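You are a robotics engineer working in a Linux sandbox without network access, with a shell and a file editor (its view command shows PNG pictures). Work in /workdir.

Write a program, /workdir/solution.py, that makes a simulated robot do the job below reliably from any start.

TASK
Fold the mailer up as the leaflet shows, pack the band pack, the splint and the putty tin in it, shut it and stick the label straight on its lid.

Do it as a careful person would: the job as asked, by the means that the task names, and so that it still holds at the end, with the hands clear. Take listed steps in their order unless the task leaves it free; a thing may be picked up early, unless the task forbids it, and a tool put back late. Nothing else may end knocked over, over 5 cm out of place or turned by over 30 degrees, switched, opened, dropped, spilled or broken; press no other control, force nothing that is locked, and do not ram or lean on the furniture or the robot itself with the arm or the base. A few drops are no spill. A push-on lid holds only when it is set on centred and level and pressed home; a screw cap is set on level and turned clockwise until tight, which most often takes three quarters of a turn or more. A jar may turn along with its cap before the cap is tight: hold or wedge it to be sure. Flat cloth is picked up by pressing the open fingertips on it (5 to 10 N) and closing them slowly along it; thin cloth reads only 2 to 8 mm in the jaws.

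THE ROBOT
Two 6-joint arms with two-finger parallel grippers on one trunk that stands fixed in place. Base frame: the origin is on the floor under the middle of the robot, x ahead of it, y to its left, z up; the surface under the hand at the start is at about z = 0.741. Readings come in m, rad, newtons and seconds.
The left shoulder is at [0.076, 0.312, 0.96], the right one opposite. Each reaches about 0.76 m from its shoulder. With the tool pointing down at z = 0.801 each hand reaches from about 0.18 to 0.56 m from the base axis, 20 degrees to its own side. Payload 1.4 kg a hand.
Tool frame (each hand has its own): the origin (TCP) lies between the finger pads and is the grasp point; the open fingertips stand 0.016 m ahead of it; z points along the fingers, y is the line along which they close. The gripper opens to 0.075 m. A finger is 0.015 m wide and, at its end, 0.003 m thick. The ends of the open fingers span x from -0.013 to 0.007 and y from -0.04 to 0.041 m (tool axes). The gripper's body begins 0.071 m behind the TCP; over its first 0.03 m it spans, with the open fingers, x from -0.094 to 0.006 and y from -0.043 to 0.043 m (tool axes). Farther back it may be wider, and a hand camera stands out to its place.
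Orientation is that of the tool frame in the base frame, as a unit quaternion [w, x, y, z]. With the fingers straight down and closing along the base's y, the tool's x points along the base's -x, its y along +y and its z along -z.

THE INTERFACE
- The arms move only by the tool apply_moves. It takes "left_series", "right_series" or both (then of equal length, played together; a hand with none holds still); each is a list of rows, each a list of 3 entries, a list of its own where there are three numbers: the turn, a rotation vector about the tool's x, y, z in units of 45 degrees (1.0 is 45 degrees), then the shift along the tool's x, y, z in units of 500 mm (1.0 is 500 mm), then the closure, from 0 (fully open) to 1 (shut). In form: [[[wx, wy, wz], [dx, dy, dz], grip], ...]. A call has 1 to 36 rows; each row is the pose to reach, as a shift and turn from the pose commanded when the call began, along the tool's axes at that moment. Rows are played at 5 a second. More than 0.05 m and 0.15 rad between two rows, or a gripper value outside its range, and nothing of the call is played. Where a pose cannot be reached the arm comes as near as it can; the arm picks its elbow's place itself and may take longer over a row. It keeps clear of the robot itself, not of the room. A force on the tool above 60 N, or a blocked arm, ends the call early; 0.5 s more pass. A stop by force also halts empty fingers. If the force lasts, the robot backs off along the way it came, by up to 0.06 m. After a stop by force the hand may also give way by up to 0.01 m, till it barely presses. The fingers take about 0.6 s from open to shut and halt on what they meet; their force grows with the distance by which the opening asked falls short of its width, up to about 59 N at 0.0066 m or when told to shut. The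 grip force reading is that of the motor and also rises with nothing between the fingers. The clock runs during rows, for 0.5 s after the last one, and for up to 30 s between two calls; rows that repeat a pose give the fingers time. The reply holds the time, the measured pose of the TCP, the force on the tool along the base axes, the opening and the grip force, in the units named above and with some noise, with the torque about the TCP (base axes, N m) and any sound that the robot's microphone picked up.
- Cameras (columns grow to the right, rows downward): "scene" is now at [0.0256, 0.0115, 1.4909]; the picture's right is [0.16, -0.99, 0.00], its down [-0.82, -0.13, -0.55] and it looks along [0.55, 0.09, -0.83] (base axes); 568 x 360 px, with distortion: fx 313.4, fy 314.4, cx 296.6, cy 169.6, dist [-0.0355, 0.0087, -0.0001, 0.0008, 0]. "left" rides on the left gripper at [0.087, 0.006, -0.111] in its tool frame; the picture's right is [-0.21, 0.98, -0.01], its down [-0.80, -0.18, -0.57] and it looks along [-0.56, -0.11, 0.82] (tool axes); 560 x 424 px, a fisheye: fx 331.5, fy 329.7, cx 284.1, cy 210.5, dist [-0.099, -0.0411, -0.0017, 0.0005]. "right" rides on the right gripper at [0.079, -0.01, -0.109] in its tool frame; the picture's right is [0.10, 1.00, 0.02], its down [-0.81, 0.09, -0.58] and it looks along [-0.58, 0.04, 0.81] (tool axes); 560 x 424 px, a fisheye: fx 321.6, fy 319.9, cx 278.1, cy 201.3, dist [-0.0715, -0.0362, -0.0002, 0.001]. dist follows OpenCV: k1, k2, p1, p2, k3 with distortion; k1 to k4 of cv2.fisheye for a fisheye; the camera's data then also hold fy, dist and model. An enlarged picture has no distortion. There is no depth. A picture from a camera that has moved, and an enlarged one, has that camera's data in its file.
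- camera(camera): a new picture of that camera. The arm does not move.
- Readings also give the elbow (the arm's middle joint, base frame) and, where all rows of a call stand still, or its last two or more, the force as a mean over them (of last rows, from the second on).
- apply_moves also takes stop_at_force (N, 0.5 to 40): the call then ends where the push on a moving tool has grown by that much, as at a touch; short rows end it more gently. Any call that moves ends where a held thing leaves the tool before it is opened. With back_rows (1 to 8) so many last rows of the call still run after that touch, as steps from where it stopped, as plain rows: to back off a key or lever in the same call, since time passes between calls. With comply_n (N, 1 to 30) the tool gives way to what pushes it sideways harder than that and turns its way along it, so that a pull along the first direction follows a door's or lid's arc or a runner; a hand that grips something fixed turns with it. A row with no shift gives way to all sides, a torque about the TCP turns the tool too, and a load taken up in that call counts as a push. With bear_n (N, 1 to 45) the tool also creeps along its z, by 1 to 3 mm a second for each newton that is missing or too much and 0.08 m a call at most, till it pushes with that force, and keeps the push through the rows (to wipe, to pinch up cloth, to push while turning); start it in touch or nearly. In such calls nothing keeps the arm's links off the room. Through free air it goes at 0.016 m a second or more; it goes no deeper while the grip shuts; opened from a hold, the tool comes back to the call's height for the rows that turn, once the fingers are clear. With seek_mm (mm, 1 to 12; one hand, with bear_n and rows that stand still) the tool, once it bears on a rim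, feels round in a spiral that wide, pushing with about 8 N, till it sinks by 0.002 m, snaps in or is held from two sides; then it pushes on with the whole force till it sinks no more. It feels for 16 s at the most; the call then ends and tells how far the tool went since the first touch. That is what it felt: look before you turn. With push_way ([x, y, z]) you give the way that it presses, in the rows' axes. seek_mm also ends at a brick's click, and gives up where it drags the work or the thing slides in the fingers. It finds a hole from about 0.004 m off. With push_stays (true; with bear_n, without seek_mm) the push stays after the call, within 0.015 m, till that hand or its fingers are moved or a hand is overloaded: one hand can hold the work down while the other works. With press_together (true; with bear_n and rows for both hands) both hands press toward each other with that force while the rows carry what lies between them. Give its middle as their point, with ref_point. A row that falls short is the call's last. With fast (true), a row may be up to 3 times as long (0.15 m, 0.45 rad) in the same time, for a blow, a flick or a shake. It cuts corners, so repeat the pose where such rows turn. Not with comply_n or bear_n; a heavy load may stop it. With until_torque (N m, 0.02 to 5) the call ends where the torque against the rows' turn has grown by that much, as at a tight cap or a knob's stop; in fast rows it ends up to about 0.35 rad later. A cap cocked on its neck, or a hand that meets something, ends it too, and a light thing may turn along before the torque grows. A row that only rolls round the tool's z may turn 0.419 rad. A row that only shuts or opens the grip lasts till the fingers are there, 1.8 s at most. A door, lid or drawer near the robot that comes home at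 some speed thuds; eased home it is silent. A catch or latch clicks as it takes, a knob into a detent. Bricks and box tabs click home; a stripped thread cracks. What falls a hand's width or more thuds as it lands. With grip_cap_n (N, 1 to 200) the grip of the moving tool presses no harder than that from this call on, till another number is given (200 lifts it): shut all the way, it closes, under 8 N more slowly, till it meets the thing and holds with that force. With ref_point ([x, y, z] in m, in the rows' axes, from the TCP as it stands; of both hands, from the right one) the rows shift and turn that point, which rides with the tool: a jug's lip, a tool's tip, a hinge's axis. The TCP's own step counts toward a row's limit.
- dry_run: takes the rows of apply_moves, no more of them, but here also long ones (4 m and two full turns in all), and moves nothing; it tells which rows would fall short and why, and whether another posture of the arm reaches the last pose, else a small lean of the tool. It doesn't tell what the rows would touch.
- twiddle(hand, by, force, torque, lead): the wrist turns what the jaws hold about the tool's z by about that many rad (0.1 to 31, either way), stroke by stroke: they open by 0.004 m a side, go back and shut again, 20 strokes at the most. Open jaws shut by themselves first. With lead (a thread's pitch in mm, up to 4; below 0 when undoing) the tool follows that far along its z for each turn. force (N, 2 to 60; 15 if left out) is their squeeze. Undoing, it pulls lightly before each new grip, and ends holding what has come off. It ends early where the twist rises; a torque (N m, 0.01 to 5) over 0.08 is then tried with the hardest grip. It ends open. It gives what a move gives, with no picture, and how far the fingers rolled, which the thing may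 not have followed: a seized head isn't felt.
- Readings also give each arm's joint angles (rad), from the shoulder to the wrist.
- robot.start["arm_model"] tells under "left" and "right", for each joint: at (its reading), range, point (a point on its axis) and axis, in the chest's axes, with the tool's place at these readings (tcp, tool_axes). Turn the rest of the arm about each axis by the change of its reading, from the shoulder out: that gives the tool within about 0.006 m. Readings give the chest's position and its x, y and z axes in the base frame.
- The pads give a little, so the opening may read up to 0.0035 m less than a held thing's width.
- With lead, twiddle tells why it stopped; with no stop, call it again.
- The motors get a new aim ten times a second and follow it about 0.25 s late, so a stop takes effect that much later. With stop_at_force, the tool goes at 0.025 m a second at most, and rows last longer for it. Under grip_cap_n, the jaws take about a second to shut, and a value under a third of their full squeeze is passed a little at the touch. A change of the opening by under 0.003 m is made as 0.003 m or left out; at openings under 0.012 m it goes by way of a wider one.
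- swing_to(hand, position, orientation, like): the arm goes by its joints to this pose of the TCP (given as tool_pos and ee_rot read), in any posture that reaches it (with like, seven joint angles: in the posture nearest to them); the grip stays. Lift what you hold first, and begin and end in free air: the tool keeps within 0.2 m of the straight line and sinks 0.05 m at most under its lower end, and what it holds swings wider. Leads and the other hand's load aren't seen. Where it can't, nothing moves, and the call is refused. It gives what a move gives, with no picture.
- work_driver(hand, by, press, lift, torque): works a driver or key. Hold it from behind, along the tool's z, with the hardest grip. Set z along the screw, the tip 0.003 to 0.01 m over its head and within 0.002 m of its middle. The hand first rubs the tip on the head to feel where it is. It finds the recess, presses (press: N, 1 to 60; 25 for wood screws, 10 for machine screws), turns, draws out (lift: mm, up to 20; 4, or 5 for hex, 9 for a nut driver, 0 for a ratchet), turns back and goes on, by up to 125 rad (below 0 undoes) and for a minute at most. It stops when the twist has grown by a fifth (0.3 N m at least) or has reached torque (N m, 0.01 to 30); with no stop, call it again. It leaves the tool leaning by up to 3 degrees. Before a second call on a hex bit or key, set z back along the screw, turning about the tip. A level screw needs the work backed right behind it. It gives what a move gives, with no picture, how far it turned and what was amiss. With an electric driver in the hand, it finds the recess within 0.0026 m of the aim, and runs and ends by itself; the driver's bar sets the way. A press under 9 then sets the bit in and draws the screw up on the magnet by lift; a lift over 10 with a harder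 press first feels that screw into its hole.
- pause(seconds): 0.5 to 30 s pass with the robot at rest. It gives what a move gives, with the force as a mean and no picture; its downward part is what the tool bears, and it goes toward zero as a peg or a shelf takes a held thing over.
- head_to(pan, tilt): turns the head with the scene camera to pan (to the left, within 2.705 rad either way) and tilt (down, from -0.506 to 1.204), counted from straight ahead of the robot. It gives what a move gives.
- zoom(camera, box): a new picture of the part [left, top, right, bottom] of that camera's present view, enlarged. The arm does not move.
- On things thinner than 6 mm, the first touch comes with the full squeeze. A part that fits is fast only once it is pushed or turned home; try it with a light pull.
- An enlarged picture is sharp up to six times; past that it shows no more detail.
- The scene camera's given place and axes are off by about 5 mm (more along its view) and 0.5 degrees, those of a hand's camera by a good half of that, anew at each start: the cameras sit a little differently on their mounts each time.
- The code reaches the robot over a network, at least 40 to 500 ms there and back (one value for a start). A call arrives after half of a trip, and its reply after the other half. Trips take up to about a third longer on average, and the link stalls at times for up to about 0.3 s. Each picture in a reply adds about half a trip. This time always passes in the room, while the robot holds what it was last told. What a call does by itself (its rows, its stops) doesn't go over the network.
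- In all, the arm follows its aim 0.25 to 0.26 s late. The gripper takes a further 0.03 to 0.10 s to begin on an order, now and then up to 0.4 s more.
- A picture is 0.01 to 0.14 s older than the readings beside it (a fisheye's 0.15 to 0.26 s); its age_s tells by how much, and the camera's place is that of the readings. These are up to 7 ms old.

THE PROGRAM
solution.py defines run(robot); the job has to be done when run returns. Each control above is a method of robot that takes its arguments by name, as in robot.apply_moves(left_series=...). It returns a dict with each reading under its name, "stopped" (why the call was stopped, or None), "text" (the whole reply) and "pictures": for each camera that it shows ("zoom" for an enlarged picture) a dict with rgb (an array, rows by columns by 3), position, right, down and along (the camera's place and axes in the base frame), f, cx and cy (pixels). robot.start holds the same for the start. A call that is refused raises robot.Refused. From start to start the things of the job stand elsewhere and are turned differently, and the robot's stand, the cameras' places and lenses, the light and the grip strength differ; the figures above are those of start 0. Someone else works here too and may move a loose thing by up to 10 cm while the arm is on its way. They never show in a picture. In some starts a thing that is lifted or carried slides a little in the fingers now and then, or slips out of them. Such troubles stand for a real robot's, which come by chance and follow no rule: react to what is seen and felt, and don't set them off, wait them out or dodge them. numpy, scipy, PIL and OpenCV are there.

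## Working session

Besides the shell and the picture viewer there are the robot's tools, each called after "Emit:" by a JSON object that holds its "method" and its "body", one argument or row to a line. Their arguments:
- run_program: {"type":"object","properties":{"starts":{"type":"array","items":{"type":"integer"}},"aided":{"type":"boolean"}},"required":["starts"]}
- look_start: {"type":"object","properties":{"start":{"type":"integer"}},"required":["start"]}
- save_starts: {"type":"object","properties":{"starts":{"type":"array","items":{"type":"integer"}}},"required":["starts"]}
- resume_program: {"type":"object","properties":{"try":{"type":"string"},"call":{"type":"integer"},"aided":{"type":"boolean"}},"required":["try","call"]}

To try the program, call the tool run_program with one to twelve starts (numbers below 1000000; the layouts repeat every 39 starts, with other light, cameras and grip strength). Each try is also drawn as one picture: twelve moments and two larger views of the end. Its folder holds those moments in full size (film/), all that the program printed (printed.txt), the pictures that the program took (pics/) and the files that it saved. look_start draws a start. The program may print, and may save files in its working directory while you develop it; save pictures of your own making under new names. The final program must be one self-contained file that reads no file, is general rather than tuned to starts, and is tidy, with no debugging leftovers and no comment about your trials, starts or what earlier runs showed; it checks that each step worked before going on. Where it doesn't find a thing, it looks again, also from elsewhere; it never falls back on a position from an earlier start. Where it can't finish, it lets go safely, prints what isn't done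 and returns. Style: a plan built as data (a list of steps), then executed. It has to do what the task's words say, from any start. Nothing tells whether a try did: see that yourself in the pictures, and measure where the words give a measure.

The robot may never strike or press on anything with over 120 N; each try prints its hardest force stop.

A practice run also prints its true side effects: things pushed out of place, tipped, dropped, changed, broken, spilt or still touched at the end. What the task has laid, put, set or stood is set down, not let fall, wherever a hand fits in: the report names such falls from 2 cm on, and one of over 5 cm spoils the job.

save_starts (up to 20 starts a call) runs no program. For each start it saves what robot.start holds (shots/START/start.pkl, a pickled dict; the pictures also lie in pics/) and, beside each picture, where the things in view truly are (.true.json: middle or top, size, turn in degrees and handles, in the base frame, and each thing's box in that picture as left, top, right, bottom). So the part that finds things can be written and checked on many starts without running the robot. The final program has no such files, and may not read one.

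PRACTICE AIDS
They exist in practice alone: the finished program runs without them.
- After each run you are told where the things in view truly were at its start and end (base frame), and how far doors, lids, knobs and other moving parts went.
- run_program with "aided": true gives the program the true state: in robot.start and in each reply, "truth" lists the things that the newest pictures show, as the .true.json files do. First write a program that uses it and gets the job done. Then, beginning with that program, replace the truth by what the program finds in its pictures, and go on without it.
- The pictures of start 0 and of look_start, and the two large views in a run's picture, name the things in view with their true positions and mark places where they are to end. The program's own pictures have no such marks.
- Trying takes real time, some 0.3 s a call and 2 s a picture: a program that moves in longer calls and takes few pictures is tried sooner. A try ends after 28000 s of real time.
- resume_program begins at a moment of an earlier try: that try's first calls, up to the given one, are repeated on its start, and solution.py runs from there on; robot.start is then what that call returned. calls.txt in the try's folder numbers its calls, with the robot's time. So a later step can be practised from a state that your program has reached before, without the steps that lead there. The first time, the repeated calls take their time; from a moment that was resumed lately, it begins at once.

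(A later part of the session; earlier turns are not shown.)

```bash
cd /workdir && cat src/pack.py
```

```text
# ---------------------------------------------------------------- packing

GRIP_TILTS = np.arange(-24, 57, 8)


def turned(place, *degrees):
    return place @ pose(rot(np.outer(degrees, EZ) * DEG))


def gripping(name, places, opening, high=0, **more):
    """A stop with the fingers across a thing's width, for some places (mailer's frame); the first is liked best."""
    turns = rot(np.outer((0, 180), EZ) * DEG)[:, None] @ rot(np.outer(GRIP_TILTS, -EY) * DEG) @ axes(-EZ, -EX)
    poses = (places[:, None] @ touch((0, 0, 4), EZ, turns=turns.reshape(-1, 3, 3)).poses).reshape(-1, 4, 4)
    tilts = np.resize(GRIP_TILTS, len(poses))
    costs = ((tilts - 20) / 60) ** 2 + 0.4 * (np.arange(len(poses)) >= 2 * len(GRIP_TILTS))
    return Stop(pose(None, high * MM * EZ) @ poses, costs, closure=closure_for(opening), grasps=tilts,
                **{"without": (name,), **more})


def free_grips(bench, name):
    """The turns of a thing's place at which both fingers come down clear of its neighbours, and how wide they open."""
    item = bench.items[name]
    places = turned(item.place, *(range(0, 180, 15) if name == TIN else (0, -8, 8)))
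    from_others = distances(*(cloud for other, cloud in bench.things.items() if other in ITEMS and other != name))
    for wide in np.minimum(75, item.size[1] / MM + np.array([28, 16])):
        prints = np.array([(x, s * (wide / 2 + y), 0) for x in (-14, 0, 14) for s in (-1, 1) for y in (0, 9)]) * MM
        free = from_others[cells(apply(places, prints))].min(1) > 6 * MM
        if free.any():
            return inverse(bench.mailer) @ places[free], wide
    raise Trouble(f"the fingers have no room beside the {name}")


def carrying(bench, name, places, spare, high):
    """Stops that lift a thing so high, set it down at one of the places and let go by so many mm."""
    (here, wide), width = free_grips(bench, name), bench.items[name].size[1] / MM
    loose = min(75, width + spare)
    return [gripping(name, here, wide, 60), gripping(name, here, wide), gripping(name, here, width, high),
            gripping(name, places, width, high, swing=170), gripping(name, places, width, 24),
            gripping(name, places, width, speed=0.03, without=tuple(ITEMS)),
            gripping(name, places, loose, without=tuple(ITEMS)),
            gripping(name, places, loose, 24, speed=0.04), gripping(name, places, loose, 85)]


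def hooking(bench, name, hand):
    """Stops that draw the nearer end of a far thing toward the shoulder, which turns it lengthwise to the arm."""
    item = bench.items[name]
    here, toward = inverse(bench.mailer) @ item.place, unit(apply(inverse(item.place), ARM_BASE[hand]) * (1, 1, 0))
    way = toward if name == TIN else unit(toward + np.sign(toward) * EY)
    start = -0.05 * way if name == TIN else np.sign(toward) * (item.size * (0.3, -0.5, 0) - 0.024 * EY) - 0.006 * toward
    return [touch(apply(here, start + way * pull * MM) / MM + high * EZ, EZ, near(2, -EZ, 70),
                  without=(name,), speed=0.05)
            for pull, high in ((0, 45), (0, 5), (45, 5), (85, 5), (75, 45))]


def seats(bench, name):
    """Where a thing may lie in the box: the cartons at its ends, clear of the wings, and the tin between them.

    A carton goes in with its outer edge raised, which keeps the thick part of the finger off the side wall.
    """
    edges = {}
    for other, item in bench.items.items():
        if other not in (name, TIN) and other in bench.achieved:
            x = (inverse(bench.mailer) @ item.place)[0, 3]
            edges[np.sign(x)] = x - np.sign(x) * item.size[1] / 2
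    if name == TIN:
        return [turned(level((edges.get(-1, -0.03) + edges.get(1, 0.03)) / 2, 0.008, CARD, 0), 90, 75, 105)]
    width = bench.items[name].size[1]
    return [about((s * (0.078 - width), 0, CARD), -s * 14 * DEG * EY)
            @ turned(level(s * (0.078 - width / 2), 0.005, CARD, 0), 90)
            for s in (1, -1) if s not in edges]


def is_inside(bench, name):
    x, y, _ = (inverse(bench.mailer) @ bench.items[name].place)[:3, 3]
    return abs(x) < 0.08 and abs(y) < 0.04


def loose_items(bench):
    return [name for name in ITEMS if name not in bench.achieved]


def free_spots(bench, name, mailer, needed):
    """Places in easy reach where a thing is out of the way of the work on a mailer at this pose."""
    place = bench.items[name].place
    shoulder = ARM_BASE[nearer_hands(place)[0]]
    taken = [cloud for other, cloud in bench.things.items() if other != name]
    taken += [apply(bench.mailer @ T, PANEL_POINTS[panel]) for panel, T in folded(bench.angles).items() if panel]
    room, reach = distances(*taken, *needed), np.linalg.norm((GRID - shoulder)[..., :2], axis=2)
    from_work = distances(box_points(mailer @ pose(None, HUB), (0.56, 0.4, 0.01)))
    liking = np.minimum(room, 0.11) + 0.5 * np.minimum(from_work, 0.12) - 0.3 * np.abs(reach - 0.36)
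    way = np.linalg.norm((GRID - place[:3, 3])[..., :2], axis=2)
    liking -= 0.05 * way + 0.2 * np.maximum(0, 0.39 - GRID[..., 0])
    outside = (bench.inland(GRID) < 0.07) | (GRID[..., 0] < 0.28) | (np.abs(GRID[..., 1]) > 0.55)
    liking[outside | (room < 0.06) | (way < 0.05)] = -np.inf
    for _ in range(3):
        spot = GRID.reshape(-1, 3)[liking.argmax()]
        if np.isfinite(liking.max()):
            yield turned(inverse(bench.mailer) @ level(*spot[:2], bench.mailer[2, 3], 0), 0, -30, 30, -60, 60, 90)
        liking[np.linalg.norm(GRID - spot, axis=2) < 0.06] = -np.inf


def nearer_hands(place):
    return HANDS if place[1, 3] > 0 else HANDS[::-1]


def plan_carrying(bench, name, choices, spare, high):
    for hand in nearer_hands(bench.items[name].place):
        with contextlib.suppress(Trouble):
            return bench.plan(hand, *(carrying(bench, name, places, spare, high) for places in choices))
    return None


def carry(bench, name, stroke):
    """Plays a carrying stroke, feeling by the jaws' opening whether the thing is still between them."""
    hand, rig, arm, item = stroke.hand, bench.rig, bench.arms[stroke.hand], bench.items[name]

    def feel():
        if abs(arm.opening - item.size[1]) > 9 * MM:
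            raise Trouble(f"the {name} is not between the fingers")

    held = Stroke(hand, [replace(stop, closure=1) for stop in stroke.stops], stroke.poses)
    bench.begin(stroke)
    if has_moved(bench, hand, name):
        raise Trouble(f"the {name} has been moved")
    bench.play(stroke[1:2])
    bench.home_in(hand, stroke.poses[1], 1.5 * MM)
    if np.linalg.norm(bench.short_of(stroke[:2])) > 7 * MM:
        raise Trouble(f"the fingers do not get down beside the {name}")
    for closure, cap in ((closure_for(item.size[1] / MM + 8), 3), (1, 3), (1, 5)):  # a gentle touch, then a light grip
        rig.grip(hand, closure, grip_cap_n=cap)
    feel()
    bench.play(held[2:3])
    feel()
    arm.load = 0.04
    del bench.things[name]
    try:
        bench.play(bench.begin(held[3:5]))
    except Trouble:
        bench.play(bench.begin(held[2:0:-1]))
        raise
    finally:
        bench.put(name, replace(item, place=stroke.poses[5] @ inverse(stroke.poses[1]) @ item.place))
    feel()
    bench.home_in(hand, stroke.poses[4])
    stroke.poses[5:] = pose(None, apply(arm.aim, TIP) - apply(stroke.poses[4], TIP)) @ stroke.poses[5:]
    bench.play(held[5:6])
    rig.release(hand, stroke.stops[6].closure)
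    arm.load = 0.0
    bench.play(stroke[7:])


def hook(bench, name):
    hand = nearer_hands(bench.items[name].place)[0]
    bench.play(bench.begin(bench.plan(hand, hooking(bench, name, hand))))


def set_aside(bench, name, mailer, needed=()):
    """Lays a thing, or else one that crowds it, on a free spot; if it is out of the hands' reach, draws it nearer."""
    apart = {other: distances(bench.things[name])[cells(bench.things[other])].min() for other in loose_items(bench)}
    for thing in [name] + [other for other in apart if other != name and apart[other] < 0.03]:
        for places in free_spots(bench, thing, mailer, needed):
            if stroke := plan_carrying(bench, thing, [places], 28, 40):
                return carry(bench, thing, stroke)
    return hook(bench, name)


def have_in_view(bench, attempt, name):
    """Makes sure that the standing lid does not hide a thing from the head camera."""
    item, view = bench.items[name], bench.eyes.whole
    card = view.project(apply(bench.mailer, raised_points(bench.angles)))
    thing = view.project(box_points(item.place, item.size))
    if not is_inside(bench, name) and np.linalg.norm(card[:, None] - thing, axis=2).min() < 3:
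        raise Trouble(f"the lid hides the {name}")


def pack(bench, attempt, name):
    if not is_inside(bench, name):
        stroke = plan_carrying(bench, name, seats(bench, name), 7, 92)
        if not stroke:
            return set_aside(bench, name, bench.mailer, [GRID[GRID[..., 0] < 0.33]])
        carry(bench, name, stroke)
        bench.step_back()
        find_mailer(bench)
        find_item(bench, name)
    if is_inside(bench, name):
        bench.achieved.add(name)
    return None
```

View /workdir/runs/176_start2001/film.png

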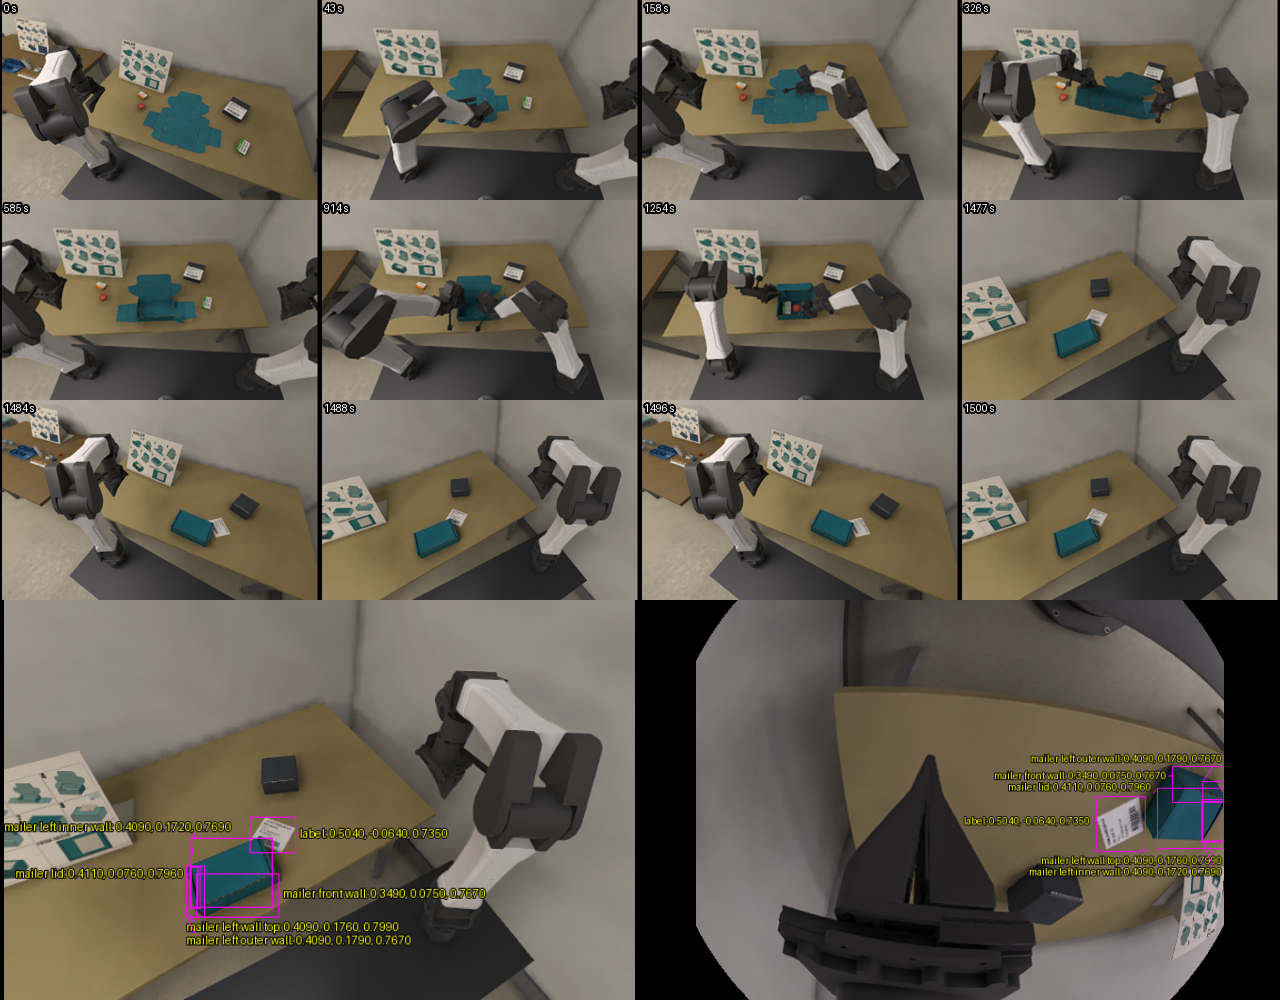

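```bash
cd /workdir && ls runs/176_start2001 runs/176_start2001/film && tail -75 runs/176_start2001/calls.txt | cut -c1-220; cat runs/176_start2001/printed.txt | tail -12
```

```text
runs/176_start2001:
calls.txt
film
film.png
pics
printed.txt
solution.py

runs/176_start2001/film:
00_0s.png
01_43s.png
02_158s.png
03_326s.png
04_585s.png
05_914s.png
06_1254s.png
07_1477s.png
08_1484s.png
09_1488s.png
10_1496s.png
11_1500s.png
580 1388.0 s apply_moves
581 1393.5 s apply_moves
582 1399.0 s apply_moves
583 1399.8 s apply_moves
584 1400.7 s apply_moves
585 1401.5 s apply_moves
586 1405.2 s apply_moves
587 1407.4 s apply_moves
588 1409.0 s apply_moves
589 1410.8 s apply_moves
590 1412.5 s pause
591 1413.5 s apply_moves
592 1415.4 s apply_moves
593 1417.7 s apply_moves
594 1423.0 s apply_moves
595 1426.7 s apply_moves
596 1428.5 s apply_moves
597 1433.2 s apply_moves
598 1439.7 s apply_moves
599 1446.2 s apply_moves
600 1452.7 s apply_moves
601 1459.0 s apply_moves
602 1463.7 s apply_moves
603 1465.3 s apply_moves
604 1468.4 s apply_moves
605 1468.5 s zoom
606 1469.0 s zoom
607 1469.3 s zoom
608 1469.8 s zoom
609 1470.1 s camera
610 1470.4 s zoom
611 1471.9 s head_to
612 1473.1 s pause
613 1473.2 s camera
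614 1473.4 s camera
615 1473.8 s zoom
616 1475.6 s head_to
617 1476.8 s pause
618 1476.9 s camera
619 1477.1 s camera
620 1477.5 s zoom
621 1479.0 s head_to
622 1480.2 s pause
623 1480.3 s camera
624 1480.6 s zoom
625 1481.0 s zoom
626 1481.3 s camera
627 1481.6 s zoom
628 1483.1 s head_to
629 1484.3 s pause
630 1484.5 s camera
631 1484.7 s camera
632 1485.0 s zoom
633 1486.8 s head_to
634 1488.0 s pause
635 1488.1 s camera
636 1488.4 s camera
637 1488.7 s zoom
638 1490.3 s head_to
639 1491.4 s pause
640 1491.6 s camera
641 1491.8 s zoom
642 1492.2 s zoom
643 1492.5 s camera
644 1492.8 s zoom
645 1494.3 s head_to
646 1495.5 s pause
647 1495.6 s camera
648 1495.8 s camera
649 1496.2 s zoom
650 1498.0 s head_to
651 1499.2 s pause
652 1499.3 s camera
653 1499.5 s camera
654 1499.9 s zoom
Could not stick the label on: the label is not to be seen.
Could not stick the label on: the label is not to be seen.
Could not stick the label on: the label is not to be seen.
Not done: stick the label on
```

View /workdir/runs/176_start2011/film.png

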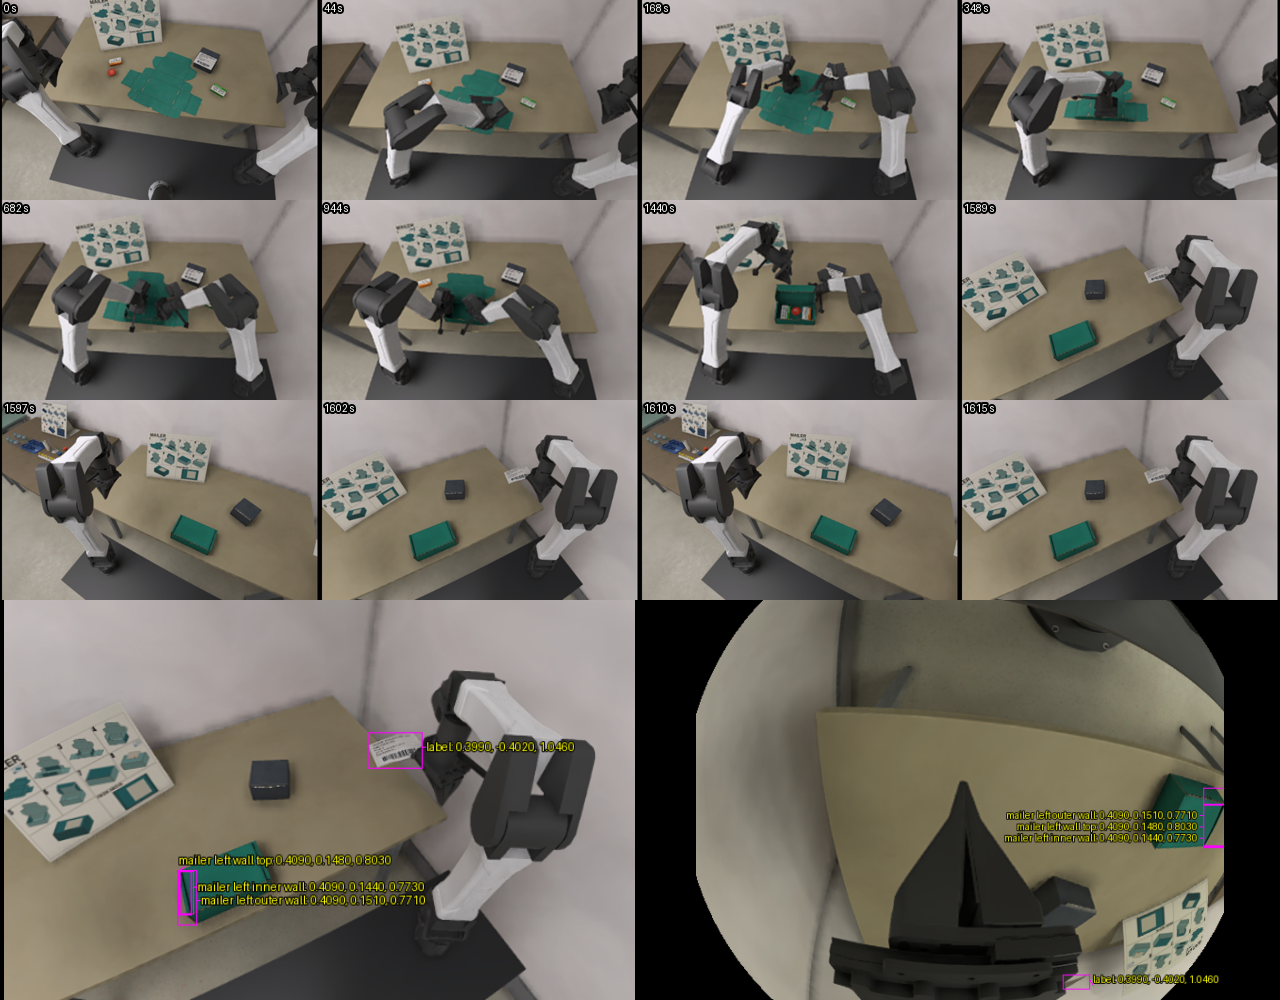

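```bash
cd /workdir && cat src/work.py; cat tmp/lv.py; cat p.sh
```

```text
# ---------------------------------------------------------------- working on the mailer

ROUGH_TABLE_HEIGHT = 0.741
BRACE = np.array([0.52, 0.52, 0])
PARKED = {hand: pose(axes(-EZ, -EX), (0.27, -0.45 * SIDE[hand], 1.0)) for hand in HANDS}


@dataclass
class Stroke:
    """Stops with the tool poses chosen for them."""

    hand: str
    stops: list
    poses: np.ndarray
    cost: float = 0.0

    def __getitem__(self, part):
        return Stroke(self.hand, self.stops[part], self.poses[part])


class Bench:
    """The robot together with what is known of the things on the table."""

    def __init__(self, rig):
        self.rig, self.arms, self.eyes = rig, rig.arms, Eyes(rig)
        self.mailer = level(0.4, 0, ROUGH_TABLE_HEIGHT, 0)
        self.seen = {name: 0.0 for name in PANELS}  # the creases as they were last measured
        self.angles = dict(self.seen)  # and as they should be by now
        self.edge = self.table_hue = self.label = None
        self.things, self.items = {}, {}  # points to keep clear of; the things to pack
        self.holds, self.clamps = {}, set()
        self.achieved = set()  # what was heard or checked and is not looked at again
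        self.passed, self.attempts = set(), Counter()  # of the plan's steps
        self.troubled = False  # whether anything went wrong in the last attempt
        self.random = np.random.default_rng(0)
        self.whim = np.zeros((3, 3))  # a liking for other postures, after a failure

    def inland(self, points):
        """How far points are behind the table's near edge."""
        return points[..., 0] - self.edge[0] - self.edge[1] * points[..., 1]

    def put(self, name, item):
        self.items[name], self.things[name] = item, box_points(item.place, item.size)

    def shift(self, mailer):
        """Takes note of a new pose of the mailer, and of what is packed in it."""
        for name in self.achieved & set(ITEMS):
            self.put(name, replace(self.items[name], place=mailer @ inverse(self.mailer) @ self.items[name].place))
        self.mailer = mailer

    def rehearse(self, action, mailer, items=()):
        """Whether an action can be planned, with the mailer at a pose and only these loose things about."""
        def plan(hand, *choices):
            stroke = Bench.plan(trial, hand, *choices)
            trial.room(hand).route(PARKED[hand], stroke.poses[0], stroke.stops[0].closure, self.random)
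            return stroke

        def halt(*_):
            raise StopIteration

        trial = copy.copy(self)
        trial.mailer, trial.plan, trial.travel = mailer, plan, halt
        trial.things = {name: cloud for name, cloud in self.things.items() if name in items or name not in ITEMS}
        try:
            action(trial)
        except Trouble:
            return False
        except StopIteration:
            pass
        return True

    def locked_creases(self):
        """The creases that are not measured: of what still lies flat, is locked or is hidden under the lid."""
        def flat(name):
            return not name or not self.angles[name] and not self.seen[name] and flat(PANELS[name][0])

        hidden = LID_PANELS[1:] if self.angles["lid"] > LOWERED else ()
        known = {name: self.angles[name] for name in PANELS if flat(name) or name in hidden}
        for hand in HANDS:
            if f"{hand} side" in self.achieved:
                known.update(zip(side_panels(hand), (89.6, 80, 99, 89.5, 89.5)))
        if {"left side", "right side"} <= self.achieved:
            known.update(front=89, back=90)
        return known

    def room(self, hand, angles=None, without=(), other=None):
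        """The room for a hand, with the other arm where it is, or at the given poses and closure."""
        points = [apply(self.mailer, raised_points({**self.angles, **(angles or {})}, without))]
        points += [cloud for name, cloud in self.things.items() if name not in without]
        arm = self.arms[OTHER[hand]]
        return Room(self.arms[hand], self.mailer[2, 3], np.vstack(points),
                    whole_arm(arm.hand, *(other or ([arm.at, arm.aim], arm.closure))))

    def plan(self, hand, *choices):
        """The best of several lists of stops, as a stroke. The other arm is taken to be out of the way."""
        found, trouble, other = [], None, (PARKED[OTHER[hand]], 1.0)
        for stops in choices:
            stops = [replace(stop, costs=stop.costs + np.sum(stop.poses[:, :3, :3] * self.whim, (1, 2)))
                     for stop in stops]
            try:
                found.append((*plan_stroke(self.mailer, stops, (self.room(hand, stop.angles, stop.without, other)
                                                                for stop in stops)), stops))
            except Trouble as error:
                trouble = error
        if not found:
            raise trouble
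        poses, cost, stops = min(found, key=lambda entry: entry[1])
        return Stroke(hand, stops, poses, cost)

    def travel(self, hand, goal, closure=1.0):
        """Takes a hand through free air to a pose."""
        self.let_go(hand)
        arm = self.arms[hand]
        if arm.astray:
            self.rig.come_to_rest(hand)
        joints = self.room(hand).route(arm.aim, goal, min(closure, arm.closure), self.random)
        if not self.rig.follow(hand, joints, closure):
            raise Trouble(f"the {hand} hand was stopped on its way")

    def begin(self, stroke):
        """Travels to a stroke's first stop and gives the rest of it."""
        self.travel(stroke.hand, stroke.poses[0], stroke.stops[0].closure)
        return stroke[1:]

    def pushed(self, stroke, extra=0.0):
        return [pushing(stroke.hand, T, self.mailer[:3, :3] @ stop.force + extra, stop.at)
                for stop, T in zip(stroke.stops, stroke.poses)]

    def play(self, *strokes, extra=0.0):
        """Plays a stroke, or two together; a hand that holds the mailer braces against the push."""
        paths = {stroke.hand: [(T, stop.closure) for stop, T in zip(stroke.stops, self.pushed(stroke, extra))]
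                 for stroke in strokes}
        stops = strokes[0].stops
        for hand, (T, force) in self.holds.items():
            paths[hand] = [pushing(hand, T, force - self.mailer[:3, :3] @ (BRACE * stop.force)) for stop in stops]
        if not self.rig.move(paths, [stop.speed for stop in stops]):
            raise Trouble("a hand was stopped in its stroke")

    def short_of(self, stroke):
        return apply(stroke.poses[-1], TIP) - apply(self.arms[stroke.hand].at, TIP)

    def settle(self, stroke, most=4.0, repeats=3):
        """At a stroke's last stop, pushes on harder or softer (by so many newtons at most) till the tips are there."""
        way, extra = unit(np.diff(apply(stroke.poses[-2:], TIP), axis=0)[0]), 0.0
        for _ in range(repeats):
            lag = self.short_of(stroke) @ way
            if abs(lag) > MM:
                extra = np.clip(extra + 220 * lag, -most / 2, most)
                self.play(stroke[-1:], extra=extra * way)
        return extra * way

    def home_in(self, hand, goal, within=0.8 * MM):
        """In free air, makes up for what the tool falls short of a pose."""
        arm = self.arms[hand]
        for _ in range(3):
            lag = apply(goal, TIP) - apply(arm.at, TIP)
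            if not within < np.linalg.norm(lag) < 0.012:
                break
            self.rig.move({hand: [pose(None, 0.7 * lag) @ arm.aim]})

    def holding_pose(self, hand, stop, strokes, press, berth=0.0):
        """The best of a stop's poses for a hand that has to leave room for these strokes, and a berth besides."""
        stops = [stop for stroke in strokes for stop in stroke.stops]
        poses = np.vstack([[*stroke.poses, *self.pushed(stroke)] for stroke in strokes])
        room = self.room(hand, without=stop.without, other=(poses, min(stop.closure for stop in stops)))
        room.other = room.other[0], room.other[1] + berth
        swept = [raised_points({**self.angles, **passed.angles}, stop.without) for passed in stops]
        room.points = np.vstack([room.points, apply(self.mailer, np.vstack(swept))])
        room.points = room.points[np.unique((room.points / 0.01).round(), axis=0, return_index=True)[1]]
        brace = -BRACE * max((stop.force for stop in stops), key=lambda force: math.hypot(*force[:2]))
        return plan_stroke(self.mailer, [replace(stop, force=brace - press * EZ)], [room])[0][0]

    def bear_down(self, hand, T, press):
        force = -press * EZ * 0.165 / max(0.165, gap(T, pushing(hand, T, -press * EZ))[0])
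        for force in np.outer((1, 0.8, 0.6), force):
            self.holds[hand] = T, force
            if self.rig.move({hand: [pushing(hand, T, force * share) for share in (0, 0.2, 0.45, 0.7, 1)]},
                             [0.07, 0.1, 0.16, 0.16, 0.16]):
                return
        raise Trouble(f"the {hand} hand cannot hold the mailer down")

    def pinning(self, spots, *strokes, press=16, height=3, berth=0.0):
        """A pose for the hand that these strokes leave free, with its shut tips on the mailer at one of the spots."""
        hand = OTHER[strokes[0].hand]
        spots = [spot for spot in spots if self.inland(apply(self.mailer, np.array([*spot, 0]) * MM)) > 0.022]
        if not spots:
            raise Trouble("the mailer has no table under it where it is to be held down")
        like = near(2, self.mailer[:3, :3].T @ (0.15, 0.25 * SIDE[hand], -1), 45)
        stop = either([touch((*spot, height), EZ, like) for spot in spots])
        return self.holding_pose(hand, stop, strokes, press, berth)

    def hold(self, spots, *strokes, press=16, **where):
        """Pins the mailer down for these strokes."""
        hand, T = OTHER[strokes[0].hand], self.pinning(spots, *strokes, press=press, **where)
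        self.travel(hand, pose(None, 0.02 * EZ) @ T)
        self.bear_down(hand, T, press)

    @contextlib.contextmanager
    def pinch(self, stroke):
        """Takes a panel between the fingers at a stroke's first stop, for as long as the rest of it is played."""
        self.clamp(stroke.hand, stroke.poses[0], 0, stroke.stops[0].closure)
        del self.holds[stroke.hand]
        yield stroke[1:]
        self.holds[stroke.hand] = stroke.poses[-1], np.zeros(3)
        self.let_go(stroke.hand)

    def clamp(self, hand, T, press, closure=closure_for(44)):
        """Holds the mailer by a panel."""
        self.travel(hand, T @ DRAWN_BACK, closure)
        self.rig.move({hand: [T]})
        self.home_in(hand, T, 2 * MM)
        self.rig.grip(hand, 1)
        self.clamps.add(hand)
        self.bear_down(hand, T, press)

    def let_go(self, hand):
        if hand in self.holds:
            T, force = self.arms[hand].at, self.holds.pop(hand)[1]
            lift = pose(None, 0.022 * EZ)
            away = [lift @ T]
            if hand in self.clamps:
                self.clamps.remove(hand)
                away = [(goal, closure_for(44)) for goal in (T, T, T, T @ DRAWN_BACK, lift @ T @ DRAWN_BACK)]
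            self.rig.move({hand: [pushing(hand, T, force * share) for share in (0.7, 0.45, 0.2, 0)] + away}, 0.16)

    def step_back(self):
        """Takes both hands out of the head camera's way."""
        for hand in sorted(HANDS, key=lambda hand: hand in self.holds):
            if gap(self.arms[hand].aim, PARKED[hand])[0] > 0.01:
                self.travel(hand, PARKED[hand])

    @contextlib.contextmanager
    def trying(self, what):
        """Parks the hands after a piece of work, however it went."""
        try:
            yield
            self.step_back()
        except MISHAPS as trouble:
            print(f"Could not {what}: {trouble}.")
            self.troubled = True
            self.recover()

    def recover(self):
        """After trouble: takes the force off both hands, opens them a little, draws them back and parks them."""
        self.holds, self.clamps = {}, set()
        for _ in range(3):
            with contextlib.suppress(Trouble):
                for hand, arm in self.arms.items():
                    if gap(arm.at, PARKED[hand])[0] > 0.03:
                        self.rig.come_to_rest(hand)
                        arm.load, loose = 0.0, closure_for(min(75, arm.opening / MM + 14 * (arm.opening > 1.5 * MM)))
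                        self.rig.release(hand, loose)
                        ways = arm.at @ pose(None, self.random.normal(0, 0.015, (40, 3))) @ DRAWN_BACK
                        ways = pose(None, 0.015 * EZ) @ ways
                        self.rig.move({hand: [ways[np.argmax(self.room(hand).clearance(ways, loose))]]})
                return self.step_back()


def on_panel(name, x, y, angles, off=0, **more):
    """A stop with the fingertips on a panel's outside, at a place of the flat blank (mm), or so far off it."""
    place = folded(angles)[name]
    return touch(apply(place, np.array([x, y, -off]) * MM) / MM, -place[:3, 2], angles=angles, **more)


FINGER_EDGES = np.array([(x, side * (2.5 + 0.37 * back), 16 - back) for back in range(0, 50, 4)
                         for x in (7, -9 - 1.27 * back) for side in (-1, 1)]) * MM


def behind(name, x, y, angles, like, off=0, **more):
    """A stop with shut fingers laid on a panel's outside, their tips over a place of the flat blank (mm)."""
    place, outline = folded(angles)[name], PANELS[name][3]
    costs = like(TURNS)
    turns = place[:3, :3].T @ TURNS[np.isfinite(costs)]
    flat = pose(turns, np.array([x, y, 0]) * MM - turns @ TIP)
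    points = apply(flat, FINGER_EDGES)
    over = np.all((points[..., :2] > outline.min(0)[:2]) & (points[..., :2] < outline.max(0)[:2]), -1)
    depth = np.where(over, points[..., 2], 0).max(1)
    flat[:, 2, 3] -= depth + off * MM
    return Stop(place @ flat, costs[np.isfinite(costs)] + ((points[..., 2].max(1) + depth) / 0.03) ** 2, angles, **more)


def astride(name, x, y, angles, bends, ways, **more):
    """A stop with a finger on each face of a panel and the tips at a place of the flat blank (mm).

    bends: what the panel's own crease may be, the best first.
    ways: where the tool may point, in degrees from the blank's x.
    """
    ways = np.asarray(ways, float) * DEG
    turns = np.array([axes(z, s * np.cross(EZ, z)) for s in (1, -1) for z in rot(np.outer(ways, EZ)) @ EX])
    flat = pose(turns, np.array([x, y, 1.5]) * MM - turns @ TIP)
    poses = np.vstack([folded({**angles, name: bend})[name] @ flat for bend in bends])
    costs = np.repeat(((np.array(bends) - bends[0]) / 25) ** 2, len(flat))
    return Stop(poses, costs, angles, grasps=np.tile(np.arange(len(flat)), len(bends)), **{"without": (name,), **more})
import sys,json,glob;sys.path.insert(0,'/workdir')
from clean import *
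np.set_printoptions(formatter={'float':lambda v:'%.0f'%v},linewidth=200)
def load(run,n):
    f=glob.glob(f'/workdir/runs/{run}/pics/{n:03d}_*.png')[0] if isinstance(n,int) else f'/workdir/runs/{run}/pics/{n}.png'
    d=json.load(open(f[:-3]+'json'));d['rgb']=cv2.imread(f)[...,::-1];v=View(d);v.raw=d['rgb'];return v
def mont(ims,c,s=1):
    ims=[cv2.resize(np.ascontiguousarray(i[...,::-1]),(int(568*s),int(380*s)),interpolation=cv2.INTER_AREA) for i in ims];ims+=[ims[0]*0]*(-len(ims)%c)
    cv2.imwrite('/workdir/tmp/m.png',np.vstack([np.hstack(ims[i:i+c]) for i in range(0,len(ims),c)]))
import types
def data(f):
    d=json.load(open(f[:-3]+'json'));d['rgb']=cv2.imread(f)[...,::-1];return d
def surveyed(run):
    F=[f for f in sorted(glob.glob(f'/workdir/runs/{run}/pics/*.png'),key=lambda f:int(f.split('/')[-1].split('_')[0]))][3:]
    def pic(kind):
        while not F[0].endswith(kind+'.png'): F.pop(0)
        return {'pictures':{kind:data(F.pop(0))}}
    robot=types.SimpleNamespace(camera=lambda camera:pic(camera),zoom=lambda **k:pic('zoom'),head_to=lambda **k:0)
    b=Bench(types.SimpleNamespace(arms={},robot=robot,note=lambda r:0,wait=lambda:0));find_blank(b);return b
def seen(b,run,n):
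    v=load(run,n);v.pose=v.given@b.eyes.correction;return v
cd /workdir; (echo "import sys;sys.path[:0]=['tools','.']"; echo "from fsn import *"; echo "S.log=lambda *a:0"; cat) > tmp/t.py; python3 tmp/t.py
```

```bash
cd /workdir && sh b.sh && ls shots | head -50 | tr '\n' ' '; ls shots/12 shots/12/pics; python3 - <<'E'
import json,glob
d=json.load(open(glob.glob('/workdir/shots/12/pics/*scene.true.json')[0]))
print([ (t['name']) for t in d] if isinstance(d,list) else d.keys())
for t in (d if isinstance(d,list) else d['things']):
    if 'label' in t['name']: print(t)
E
cat tools/fsn.py | head -40; grep -n "def plan_stroke" -A48 src/motion.py; grep -n "def find_label" -A32 src/*.py
```

```text
0 1 10 1000 1001 1002 1003 1004 1005 1006 1007 1008 1009 1010 1011 1012 1013 1014 1015 1016 1017 1018 1019 1020 1021 1022 1023 1024 1025 1026 1027 1028 1029 1030 1031 1032 1033 1034 1035 1036 1037 1038 11 12 13 14 15 16 17 18 shots/12:
pics
start.pkl

shots/12/pics:
000_left.json
000_left.png
000_left.true.json
000_right.json
000_right.png
000_right.true.json
000_scene.json
000_scene.png
000_scene.true.json
dict_keys(['time_s', 'things'])
{'name': 'label', 'centre': [0.66, -0.149, 0.809], 'size': [0.11, 0.092, 0.0], 'yaw': -109.0, 'tilt': 0, 'foot_top_z': [0.808, 0.81], 'box': [363, 116, 373, 130]}
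import sys;sys.path.insert(0,'tools')
from top import *
from solution import *
from builtins import print
def fsnap(st,what,k=0):
    L=[l for l in open(f'/workdir/tmp/f{st}/log.txt') if l.startswith('STEP')];i=[j for j,l in enumerate(L) if what in l][k]
    s=pickle.load(open(f'/workdir/tmp/f{st}/snaps.pkl','rb'))[i];b=bench(st);vars(b).update(s['bench']);b.items={n:Item(**i) for n,i in b.items.items()};return b
if __name__=='__main__':
  S.log=lambda *a:'why z' in str(a[0]) and print(*a)
  for st,what,act in ((13,'stand the back',raise_back),(23,'stand the back',raise_back),(36,'stand the back',raise_back),(12,'tuck',fold_tuck)):
    b=fsnap(st,what,-1 if st==12 else 0);print(st,pstr(b.mailer))
    try: act(b,0)
    except Trouble as e: print(e)
def rsnap(run,what,k=0):
    L=[l for l in open(f'/workdir/runs/{run}/log.txt') if l.startswith('STEP')];i=[j for j,l in enumerate(L) if what in l][k]
    s=pickle.load(open(f'/workdir/runs/{run}/snaps.pkl','rb'))[i];b=bench(int(run.split('start')[1])%39);vars(b).update(s['bench']);b.items={n:Item(**i) for n,i in b.items.items()}
    for h,a in b.arms.items(): a.errors,a.mount=s['arms'][h]
    return b
220:def plan_stroke(frame, stops, rooms):
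221-    """A pose for each stop, such that the arm stays in reach, keeps clear and turns little; with their cost."""
222-    trail, total, last, last_grasps = [], None, None, None
223-    for stop, room in zip(stops, rooms):
224-        T = frame @ stop.poses
225-        q, reach = solve_arm(room.hand, T)
226-        cost = stop.costs + 0.1 * q[:, 4] ** 4 + 6 * np.minimum(0, SIDE[room.hand] * T[:, 1, 2]) ** 2
227-        if np.any(stop.force):
228-            pushed = pushing(room.hand, T, frame[:3, :3] @ stop.force, stop.at)
229-            reach = np.minimum(reach, solve_arm(room.hand, pushed)[1])
230-            cost += (gap(T, pushed)[0] / 0.12) ** 2
231-        cost += np.where(reach > 0.04, (np.maximum(0, 0.3 - reach) / 0.2) ** 2, np.inf)
232-        kept = np.flatnonzero(np.isfinite(cost))
233-        before = np.zeros(len(kept), int)
234-        if last is not None and len(kept):
235-            cosine = (T[kept, :3, :3].reshape(-1, 9) @ last.reshape(-1, 9).T - 1) / 2
236-            ways = 8 * (1 - cosine) * (42 / stop.swing) ** 2 + total
237-            ways[cosine <= math.cos(stop.swing * DEG)] = np.inf
238-            if stop.grasps is not None and last_grasps is not None:
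239-                ways[stop.grasps[kept, None] != last_grasps] = np.inf
240-            cost[kept] += ways.min(1)
241-            before, kept = ways.argmin(1)[np.isfinite(cost[kept])], kept[np.isfinite(cost[kept])]
242-        gaps = room.clearance(T[kept], stop.closure, touching=True) if len(kept) else np.zeros(0)
243-        if stop.draws_back and len(kept):
244-            gaps = np.minimum(gaps, room.clearance(T[kept] @ DRAWN_BACK, closure_for(44), touching=True))
245-        if np.any(stop.force) and len(kept):
246-            gaps = np.minimum(gaps, room.from_robot(pushed[kept], stop.closure))
247-        cost = cost[kept] + (np.maximum(0, 0.014 - gaps) / 0.006) ** 2
248-        best = [k for k in np.argsort(cost)[:500] if gaps[k] > 0]
249-        if not best:
250-            lack = "no room" if len(kept) else "no reach"
251-            raise Trouble(f"the {room.hand} hand has {lack} at stop {len(trail)} of its stroke")
252-        total, chosen = cost[best], kept[best]
253-        last, last_grasps = T[chosen, :3, :3], None if stop.grasps is None else stop.grasps[chosen]
254-        trail.append((T[chosen], before[best]))
255-    poses, k = [], 0
256-    for T, before in reversed(trail):
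257-        poses.append(T[k])
258-        k = before[k]
259-    return np.array(poses[::-1]), float(total[0])
260-
261-
262-# ---------------------------------------------------------------- moving
263-
264-class Arm:
265-    """One arm: what it was told, what it reads, and how its true pose differs from the read one."""
266-
267-    # wrist zeros, turn and shift of the base, sag of four joints, play of two, turn and shift of the camera
268-    USUAL = np.array([0] * 9 + [0.0005, 0.0002, 0.0005, 0.0003, 0.0025, 0.0015] + [0] * 6, float)
src/look.py:153:def find_label(bench):
src/look.py-154-    def find():
src/look.py-155-        guess = spot_label(bench.eyes.overview(), bench.mailer[2, 3], bench.table_hue)
src/look.py-156-        return None if guess is None else fit_label(bench.eyes.close_up(guess[:3, 3], 0.12, 0.1), guess)
src/look.py-157-
src/look.py-158-    bench.label = bench.eyes.search("label", find)
src/look.py-159-    bench.things["feeder"] = box_points(bench.label @ FEEDER_FOOT, FEEDER)
src/look.py-160-    bench.things["glue"] = box_points(bench.label @ pose(None, (0, -0.04, -0.03)), np.array([0.15, 0.05, 0.045]))
src/look.py-161-
src/look.py-162-
src/look.py-163-def survey(bench, attempt):
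src/look.py-164-    """Finds all that is on the table."""
src/look.py-165-    bench.step_back()
src/look.py-166-    find_blank(bench)
src/look.py-167-    find_label(bench)
src/look.py-168-    for name in ITEMS:
src/look.py-169-        find_item(bench, name)
src/look.py-170-    bench.eyes.turn(HEAD_POSES[0])
src/look.py-171-    known = [*bench.things.values(), *(apply(bench.mailer, panel[3]) for panel in PANELS.values())]
src/look.py-172-    bench.things["leaflet"] = standing_things(bench.eyes.whole, bench.mailer[2, 3], known)
src/look.py-173-    bench.achieved.add("survey")
src/look.py-174-
src/look.py-175-
src/look.py-176-def viewpoints(bench, hand, count):
src/look.py-177-    """Tool poses, as unlike as can be, from which a hand's camera sees the flat blank."""
src/look.py-178-    looks = TURNS @ bench.arms[hand].mount[:3, 2]
src/look.py-179-    turns, looks = TURNS[looks[:, 2] < -0.65], looks[looks[:, 2] < -0.65]
src/look.py-180-    scatter = bench.random.normal(0, 0.025, looks.shape) * (1, 1, 0.5)
src/look.py-181-    T = pose(turns, apply(bench.mailer, HUB / 2) + 0.12 * looks / looks[:, 2:] + scatter)
src/look.py-182-    q, reach = solve_arm(hand, T)
src/look.py-183-    usable = (reach > 0.12) & (T[:, 2, 2] < -0.45) & (bench.room(hand).clearance(T, 0) > 0.035)
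src/look.py-184-    if usable.sum() < count:
src/look.py-185-        raise Trouble(f"the {hand} hand cannot get over the blank")
```

```bash
cd /workdir && nproc && sh p.sh <<'E'
import json,glob
b=rsnap('175_start426','stick the label',0)
print(pstr(b.mailer),pstr(b.label), b.things.keys(), apply(b.mailer,LID_TOP))
def lab(st):
    for f in glob.glob(f'/workdir/shots/{st}/pics/*.true.json')+glob.glob(f'/workdir/shots/{1014+st if st<25 else 975+st}/pics/*.true.json'):
        for t in json.load(open(f))['things']:
            if t['name']=='label': return t
print(lab(426%39))
M0=b.mailer.copy()
b.things.pop('leaflet')
for st in range(39):
    t=lab(st)
    if t is None: print(st,None);continue
    b.label=level(*t['centre'][:2],M0[2,3]+0.072,(t['yaw'])*DEG)
    b.things["feeder"] = box_points(b.label @ FEEDER_FOOT, FEEDER)
    b.things["glue"] = box_points(b.label @ pose(None, (0, -0.04, -0.03)), np.array([0.15, 0.05, 0.045]))
    out=[]
    for y in (0.07,0.0):
        b.shift(level(0.41,y,M0[2,3],-90*DEG))
        try:
            peeling = label_peeling(inverse(b.mailer) @ b.label)
            s = b.plan("right", peeling + label_laying())
            G=inverse(b.label)@s.poses[1]
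            out.append('skew %.0f slope %.0f toolx %.2f cost %.1f'%(math.degrees(math.atan2(-G[0,2],G[1,2])),-math.degrees(math.asin(G[2,2])),G[0,0],s.cost))
        except Trouble as e: out.append(str(e))
    print(st,t['centre'],t['yaw'],out)
E
```

```text
2
[391 42 748] -95 [507 -184 823] -110 dict_keys(['feeder', 'glue', 'leaflet', 'band pack', 'splint', 'putty tin']) [0 0 1]
{'name': 'label', 'centre': [0.511, -0.182, 0.815], 'size': [0.11, 0.092, 0.0], 'yaw': -110.0, 'tilt': 0, 'foot_top_z': [0.814, 0.816], 'box': [349, 144, 384, 170]}
0 [0.784, -0.195, 0.816] -46.0 ['skew -12 slope 6 toolx 0.98 cost 10.4', 'skew -12 slope 6 toolx 0.98 cost 10.3']
1 [0.663, -0.359, 0.813] -105.0 ['skew 4 slope 13 toolx 1.00 cost 4.7', 'skew 4 slope 13 toolx 1.00 cost 4.8']
2 [0.626, -0.321, 0.823] -93.0 ['skew 4 slope 13 toolx 1.00 cost 4.8', 'skew 4 slope 13 toolx 1.00 cost 5.0']
3 [0.662, -0.281, 0.822] -62.0 ['skew -4 slope 13 toolx 1.00 cost 5.1', 'skew -4 slope 13 toolx 1.00 cost 5.0']
4 [0.605, -0.108, 0.808] -70.0 ['skew -4 slope 13 toolx 1.00 cost 4.2', 'skew 12 slope 13 toolx 0.98 cost 7.0']
5 [0.514, -0.235, 0.82] -58.0 ['skew -4 slope 20 toolx 1.00 cost 9.4', 'skew -4 slope 20 toolx 1.00 cost 9.4']
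6 [0.619, -0.255, 0.806] -116.0 ['skew 12 slope 13 toolx 0.98 cost 8.4', 'skew 12 slope 13 toolx 0.98 cost 8.4']
7 [0.451, -0.279, 0.823] -86.0 ['skew 29 slope 11 toolx -0.88 cost 34.8', 'skew 29 slope 11 toolx -0.88 cost 29.9']
8 [0.521, -0.277, 0.822] -72.0 ['skew 4 slope 20 toolx 1.00 cost 8.6', 'skew 4 slope 20 toolx 1.00 cost 8.7']
9 [0.656, -0.11, 0.816] -53.0 ['skew -4 slope 6 toolx 1.00 cost 3.7', 'skew -4 slope 6 toolx 1.00 cost 3.7']
10 [0.542, -0.343, 0.806] -105.0 ['skew 4 slope 20 toolx 1.00 cost 10.8', 'skew 4 slope 20 toolx 1.00 cost 10.9']
11 [0.609, -0.357, 0.819] -66.0 ['skew -4 slope 13 toolx 1.00 cost 6.9', 'skew -4 slope 13 toolx 1.00 cost 6.9']
12 [0.66, -0.149, 0.809] -109.0 ['skew 4 slope 6 toolx 1.00 cost 5.1', 'skew 12 slope 13 toolx 0.98 cost 8.1']
13 [0.515, -0.19, 0.818] -63.0 ['skew 4 slope 20 toolx 1.00 cost 9.0', 'skew 4 slope 20 toolx 1.00 cost 9.1']
14 [0.555, -0.246, 0.816] -101.0 ['skew 4 slope 20 toolx 1.00 cost 7.3', 'skew 4 slope 20 toolx 1.00 cost 7.4']
15 [0.553, -0.284, 0.809] -55.0 ['skew -12 slope 13 toolx 0.98 cost 15.4', 'skew -12 slope 13 toolx 0.98 cost 15.3']
16 [0.514, -0.319, 0.811] -111.0 ['skew 4 slope 20 toolx 1.00 cost 13.1', 'skew 4 slope 20 toolx 1.00 cost 13.2']
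17 [0.66, -0.263, 0.818] -116.0 ['skew 12 slope 13 toolx 0.98 cost 7.7', 'skew 12 slope 13 toolx 0.98 cost 7.8']
18 [0.442, -0.198, 0.822] -61.0 ['skew 29 slope 11 toolx -0.88 cost 35.8', 'skew 12 slope 13 toolx -0.98 cost 20.2']
19 [0.539, -0.277, 0.809] -121.0 ['skew 13 slope 20 toolx 0.98 cost 12.6', 'skew 13 slope 20 toolx 0.98 cost 12.6']
20 [0.484, -0.267, 0.817] -96.0 ['skew -13 slope 20 toolx 0.98 cost 22.2', 'skew -13 slope 20 toolx 0.98 cost 22.1']
21 [0.689, -0.256, 0.824] -72.0 ['skew -4 slope 6 toolx 1.00 cost 3.1', 'skew -4 slope 6 toolx 1.00 cost 3.1']
22 [0.647, -0.159, 0.813] -113.0 ['skew 12 slope 6 toolx 0.98 cost 6.7', 'skew 13 slope 20 toolx 0.98 cost 9.8']
23 [0.568, -0.09, 0.823] -99.0 ['skew 20 slope 12 toolx 0.94 cost 12.9', 'skew 13 slope 20 toolx -0.98 cost 22.3']
24 [0.682, -0.158, 0.824] -52.0 ['skew -4 slope 6 toolx 1.00 cost 4.3', 'skew -4 slope 6 toolx 1.00 cost 4.2']
25 [0.739, -0.16, 0.815] -96.0 ['skew 4 slope 6 toolx 1.00 cost 2.1', 'skew 4 slope 6 toolx 1.00 cost 2.2']
26 [0.574, -0.224, 0.822] -111.0 ['skew 4 slope 13 toolx 1.00 cost 7.2', 'skew 4 slope 13 toolx 1.00 cost 7.7']
27 [0.591, -0.216, 0.82] -69.0 ['skew 4 slope 13 toolx 1.00 cost 5.8', 'skew 4 slope 13 toolx 1.00 cost 6.0']
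28 [0.629, -0.186, 0.824] -84.0 ['skew -4 slope 13 toolx 1.00 cost 3.5', 'skew -4 slope 13 toolx 1.00 cost 3.4']
29 [0.625, -0.292, 0.811] -106.0 ['skew 4 slope 13 toolx 1.00 cost 5.9', 'skew 4 slope 13 toolx 1.00 cost 6.0']
30 [0.571, -0.243, 0.812] -78.0 ['skew 4 slope 20 toolx 1.00 cost 6.8', 'skew 4 slope 20 toolx 1.00 cost 7.0']
31 [0.546, -0.293, 0.814] -79.0 ['skew 4 slope 20 toolx 1.00 cost 8.2', 'skew 4 slope 20 toolx 1.00 cost 8.3']
32 [0.632, -0.124, 0.818] -67.0 ['skew -4 slope 13 toolx 1.00 cost 3.5', 'skew -4 slope 13 toolx 1.00 cost 3.4']
33 [0.548, -0.302, 0.81] -54.0 ['skew -21 slope 19 toolx 0.94 cost 24.3', 'skew 12 slope 13 toolx -0.98 cost 20.8']
34 [0.592, -0.275, 0.814] -65.0 ['skew -4 slope 13 toolx 1.00 cost 6.3', 'skew -4 slope 13 toolx 1.00 cost 6.3']
35 [0.622, -0.3, 0.821] -93.0 ['skew 4 slope 13 toolx 1.00 cost 5.0', 'skew -4 slope 13 toolx 1.00 cost 5.1']
36 [0.511, -0.182, 0.815] -110.0 ['skew 4 slope 13 toolx 1.00 cost 7.4', 'the right hand has no room at stop 1 of its stroke @plan>plan_stroke']
37 [0.547, -0.219, 0.806] -81.0 ['skew -4 slope 20 toolx 1.00 cost 8.5', 'skew -4 slope 20 toolx 1.00 cost 8.4']
38 [0.521, -0.179, 0.823] -122.0 ['skew 12 slope 13 toolx 0.98 cost 10.7', 'skew 30 slope 18 toolx 0.88 cost 32.2']
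```

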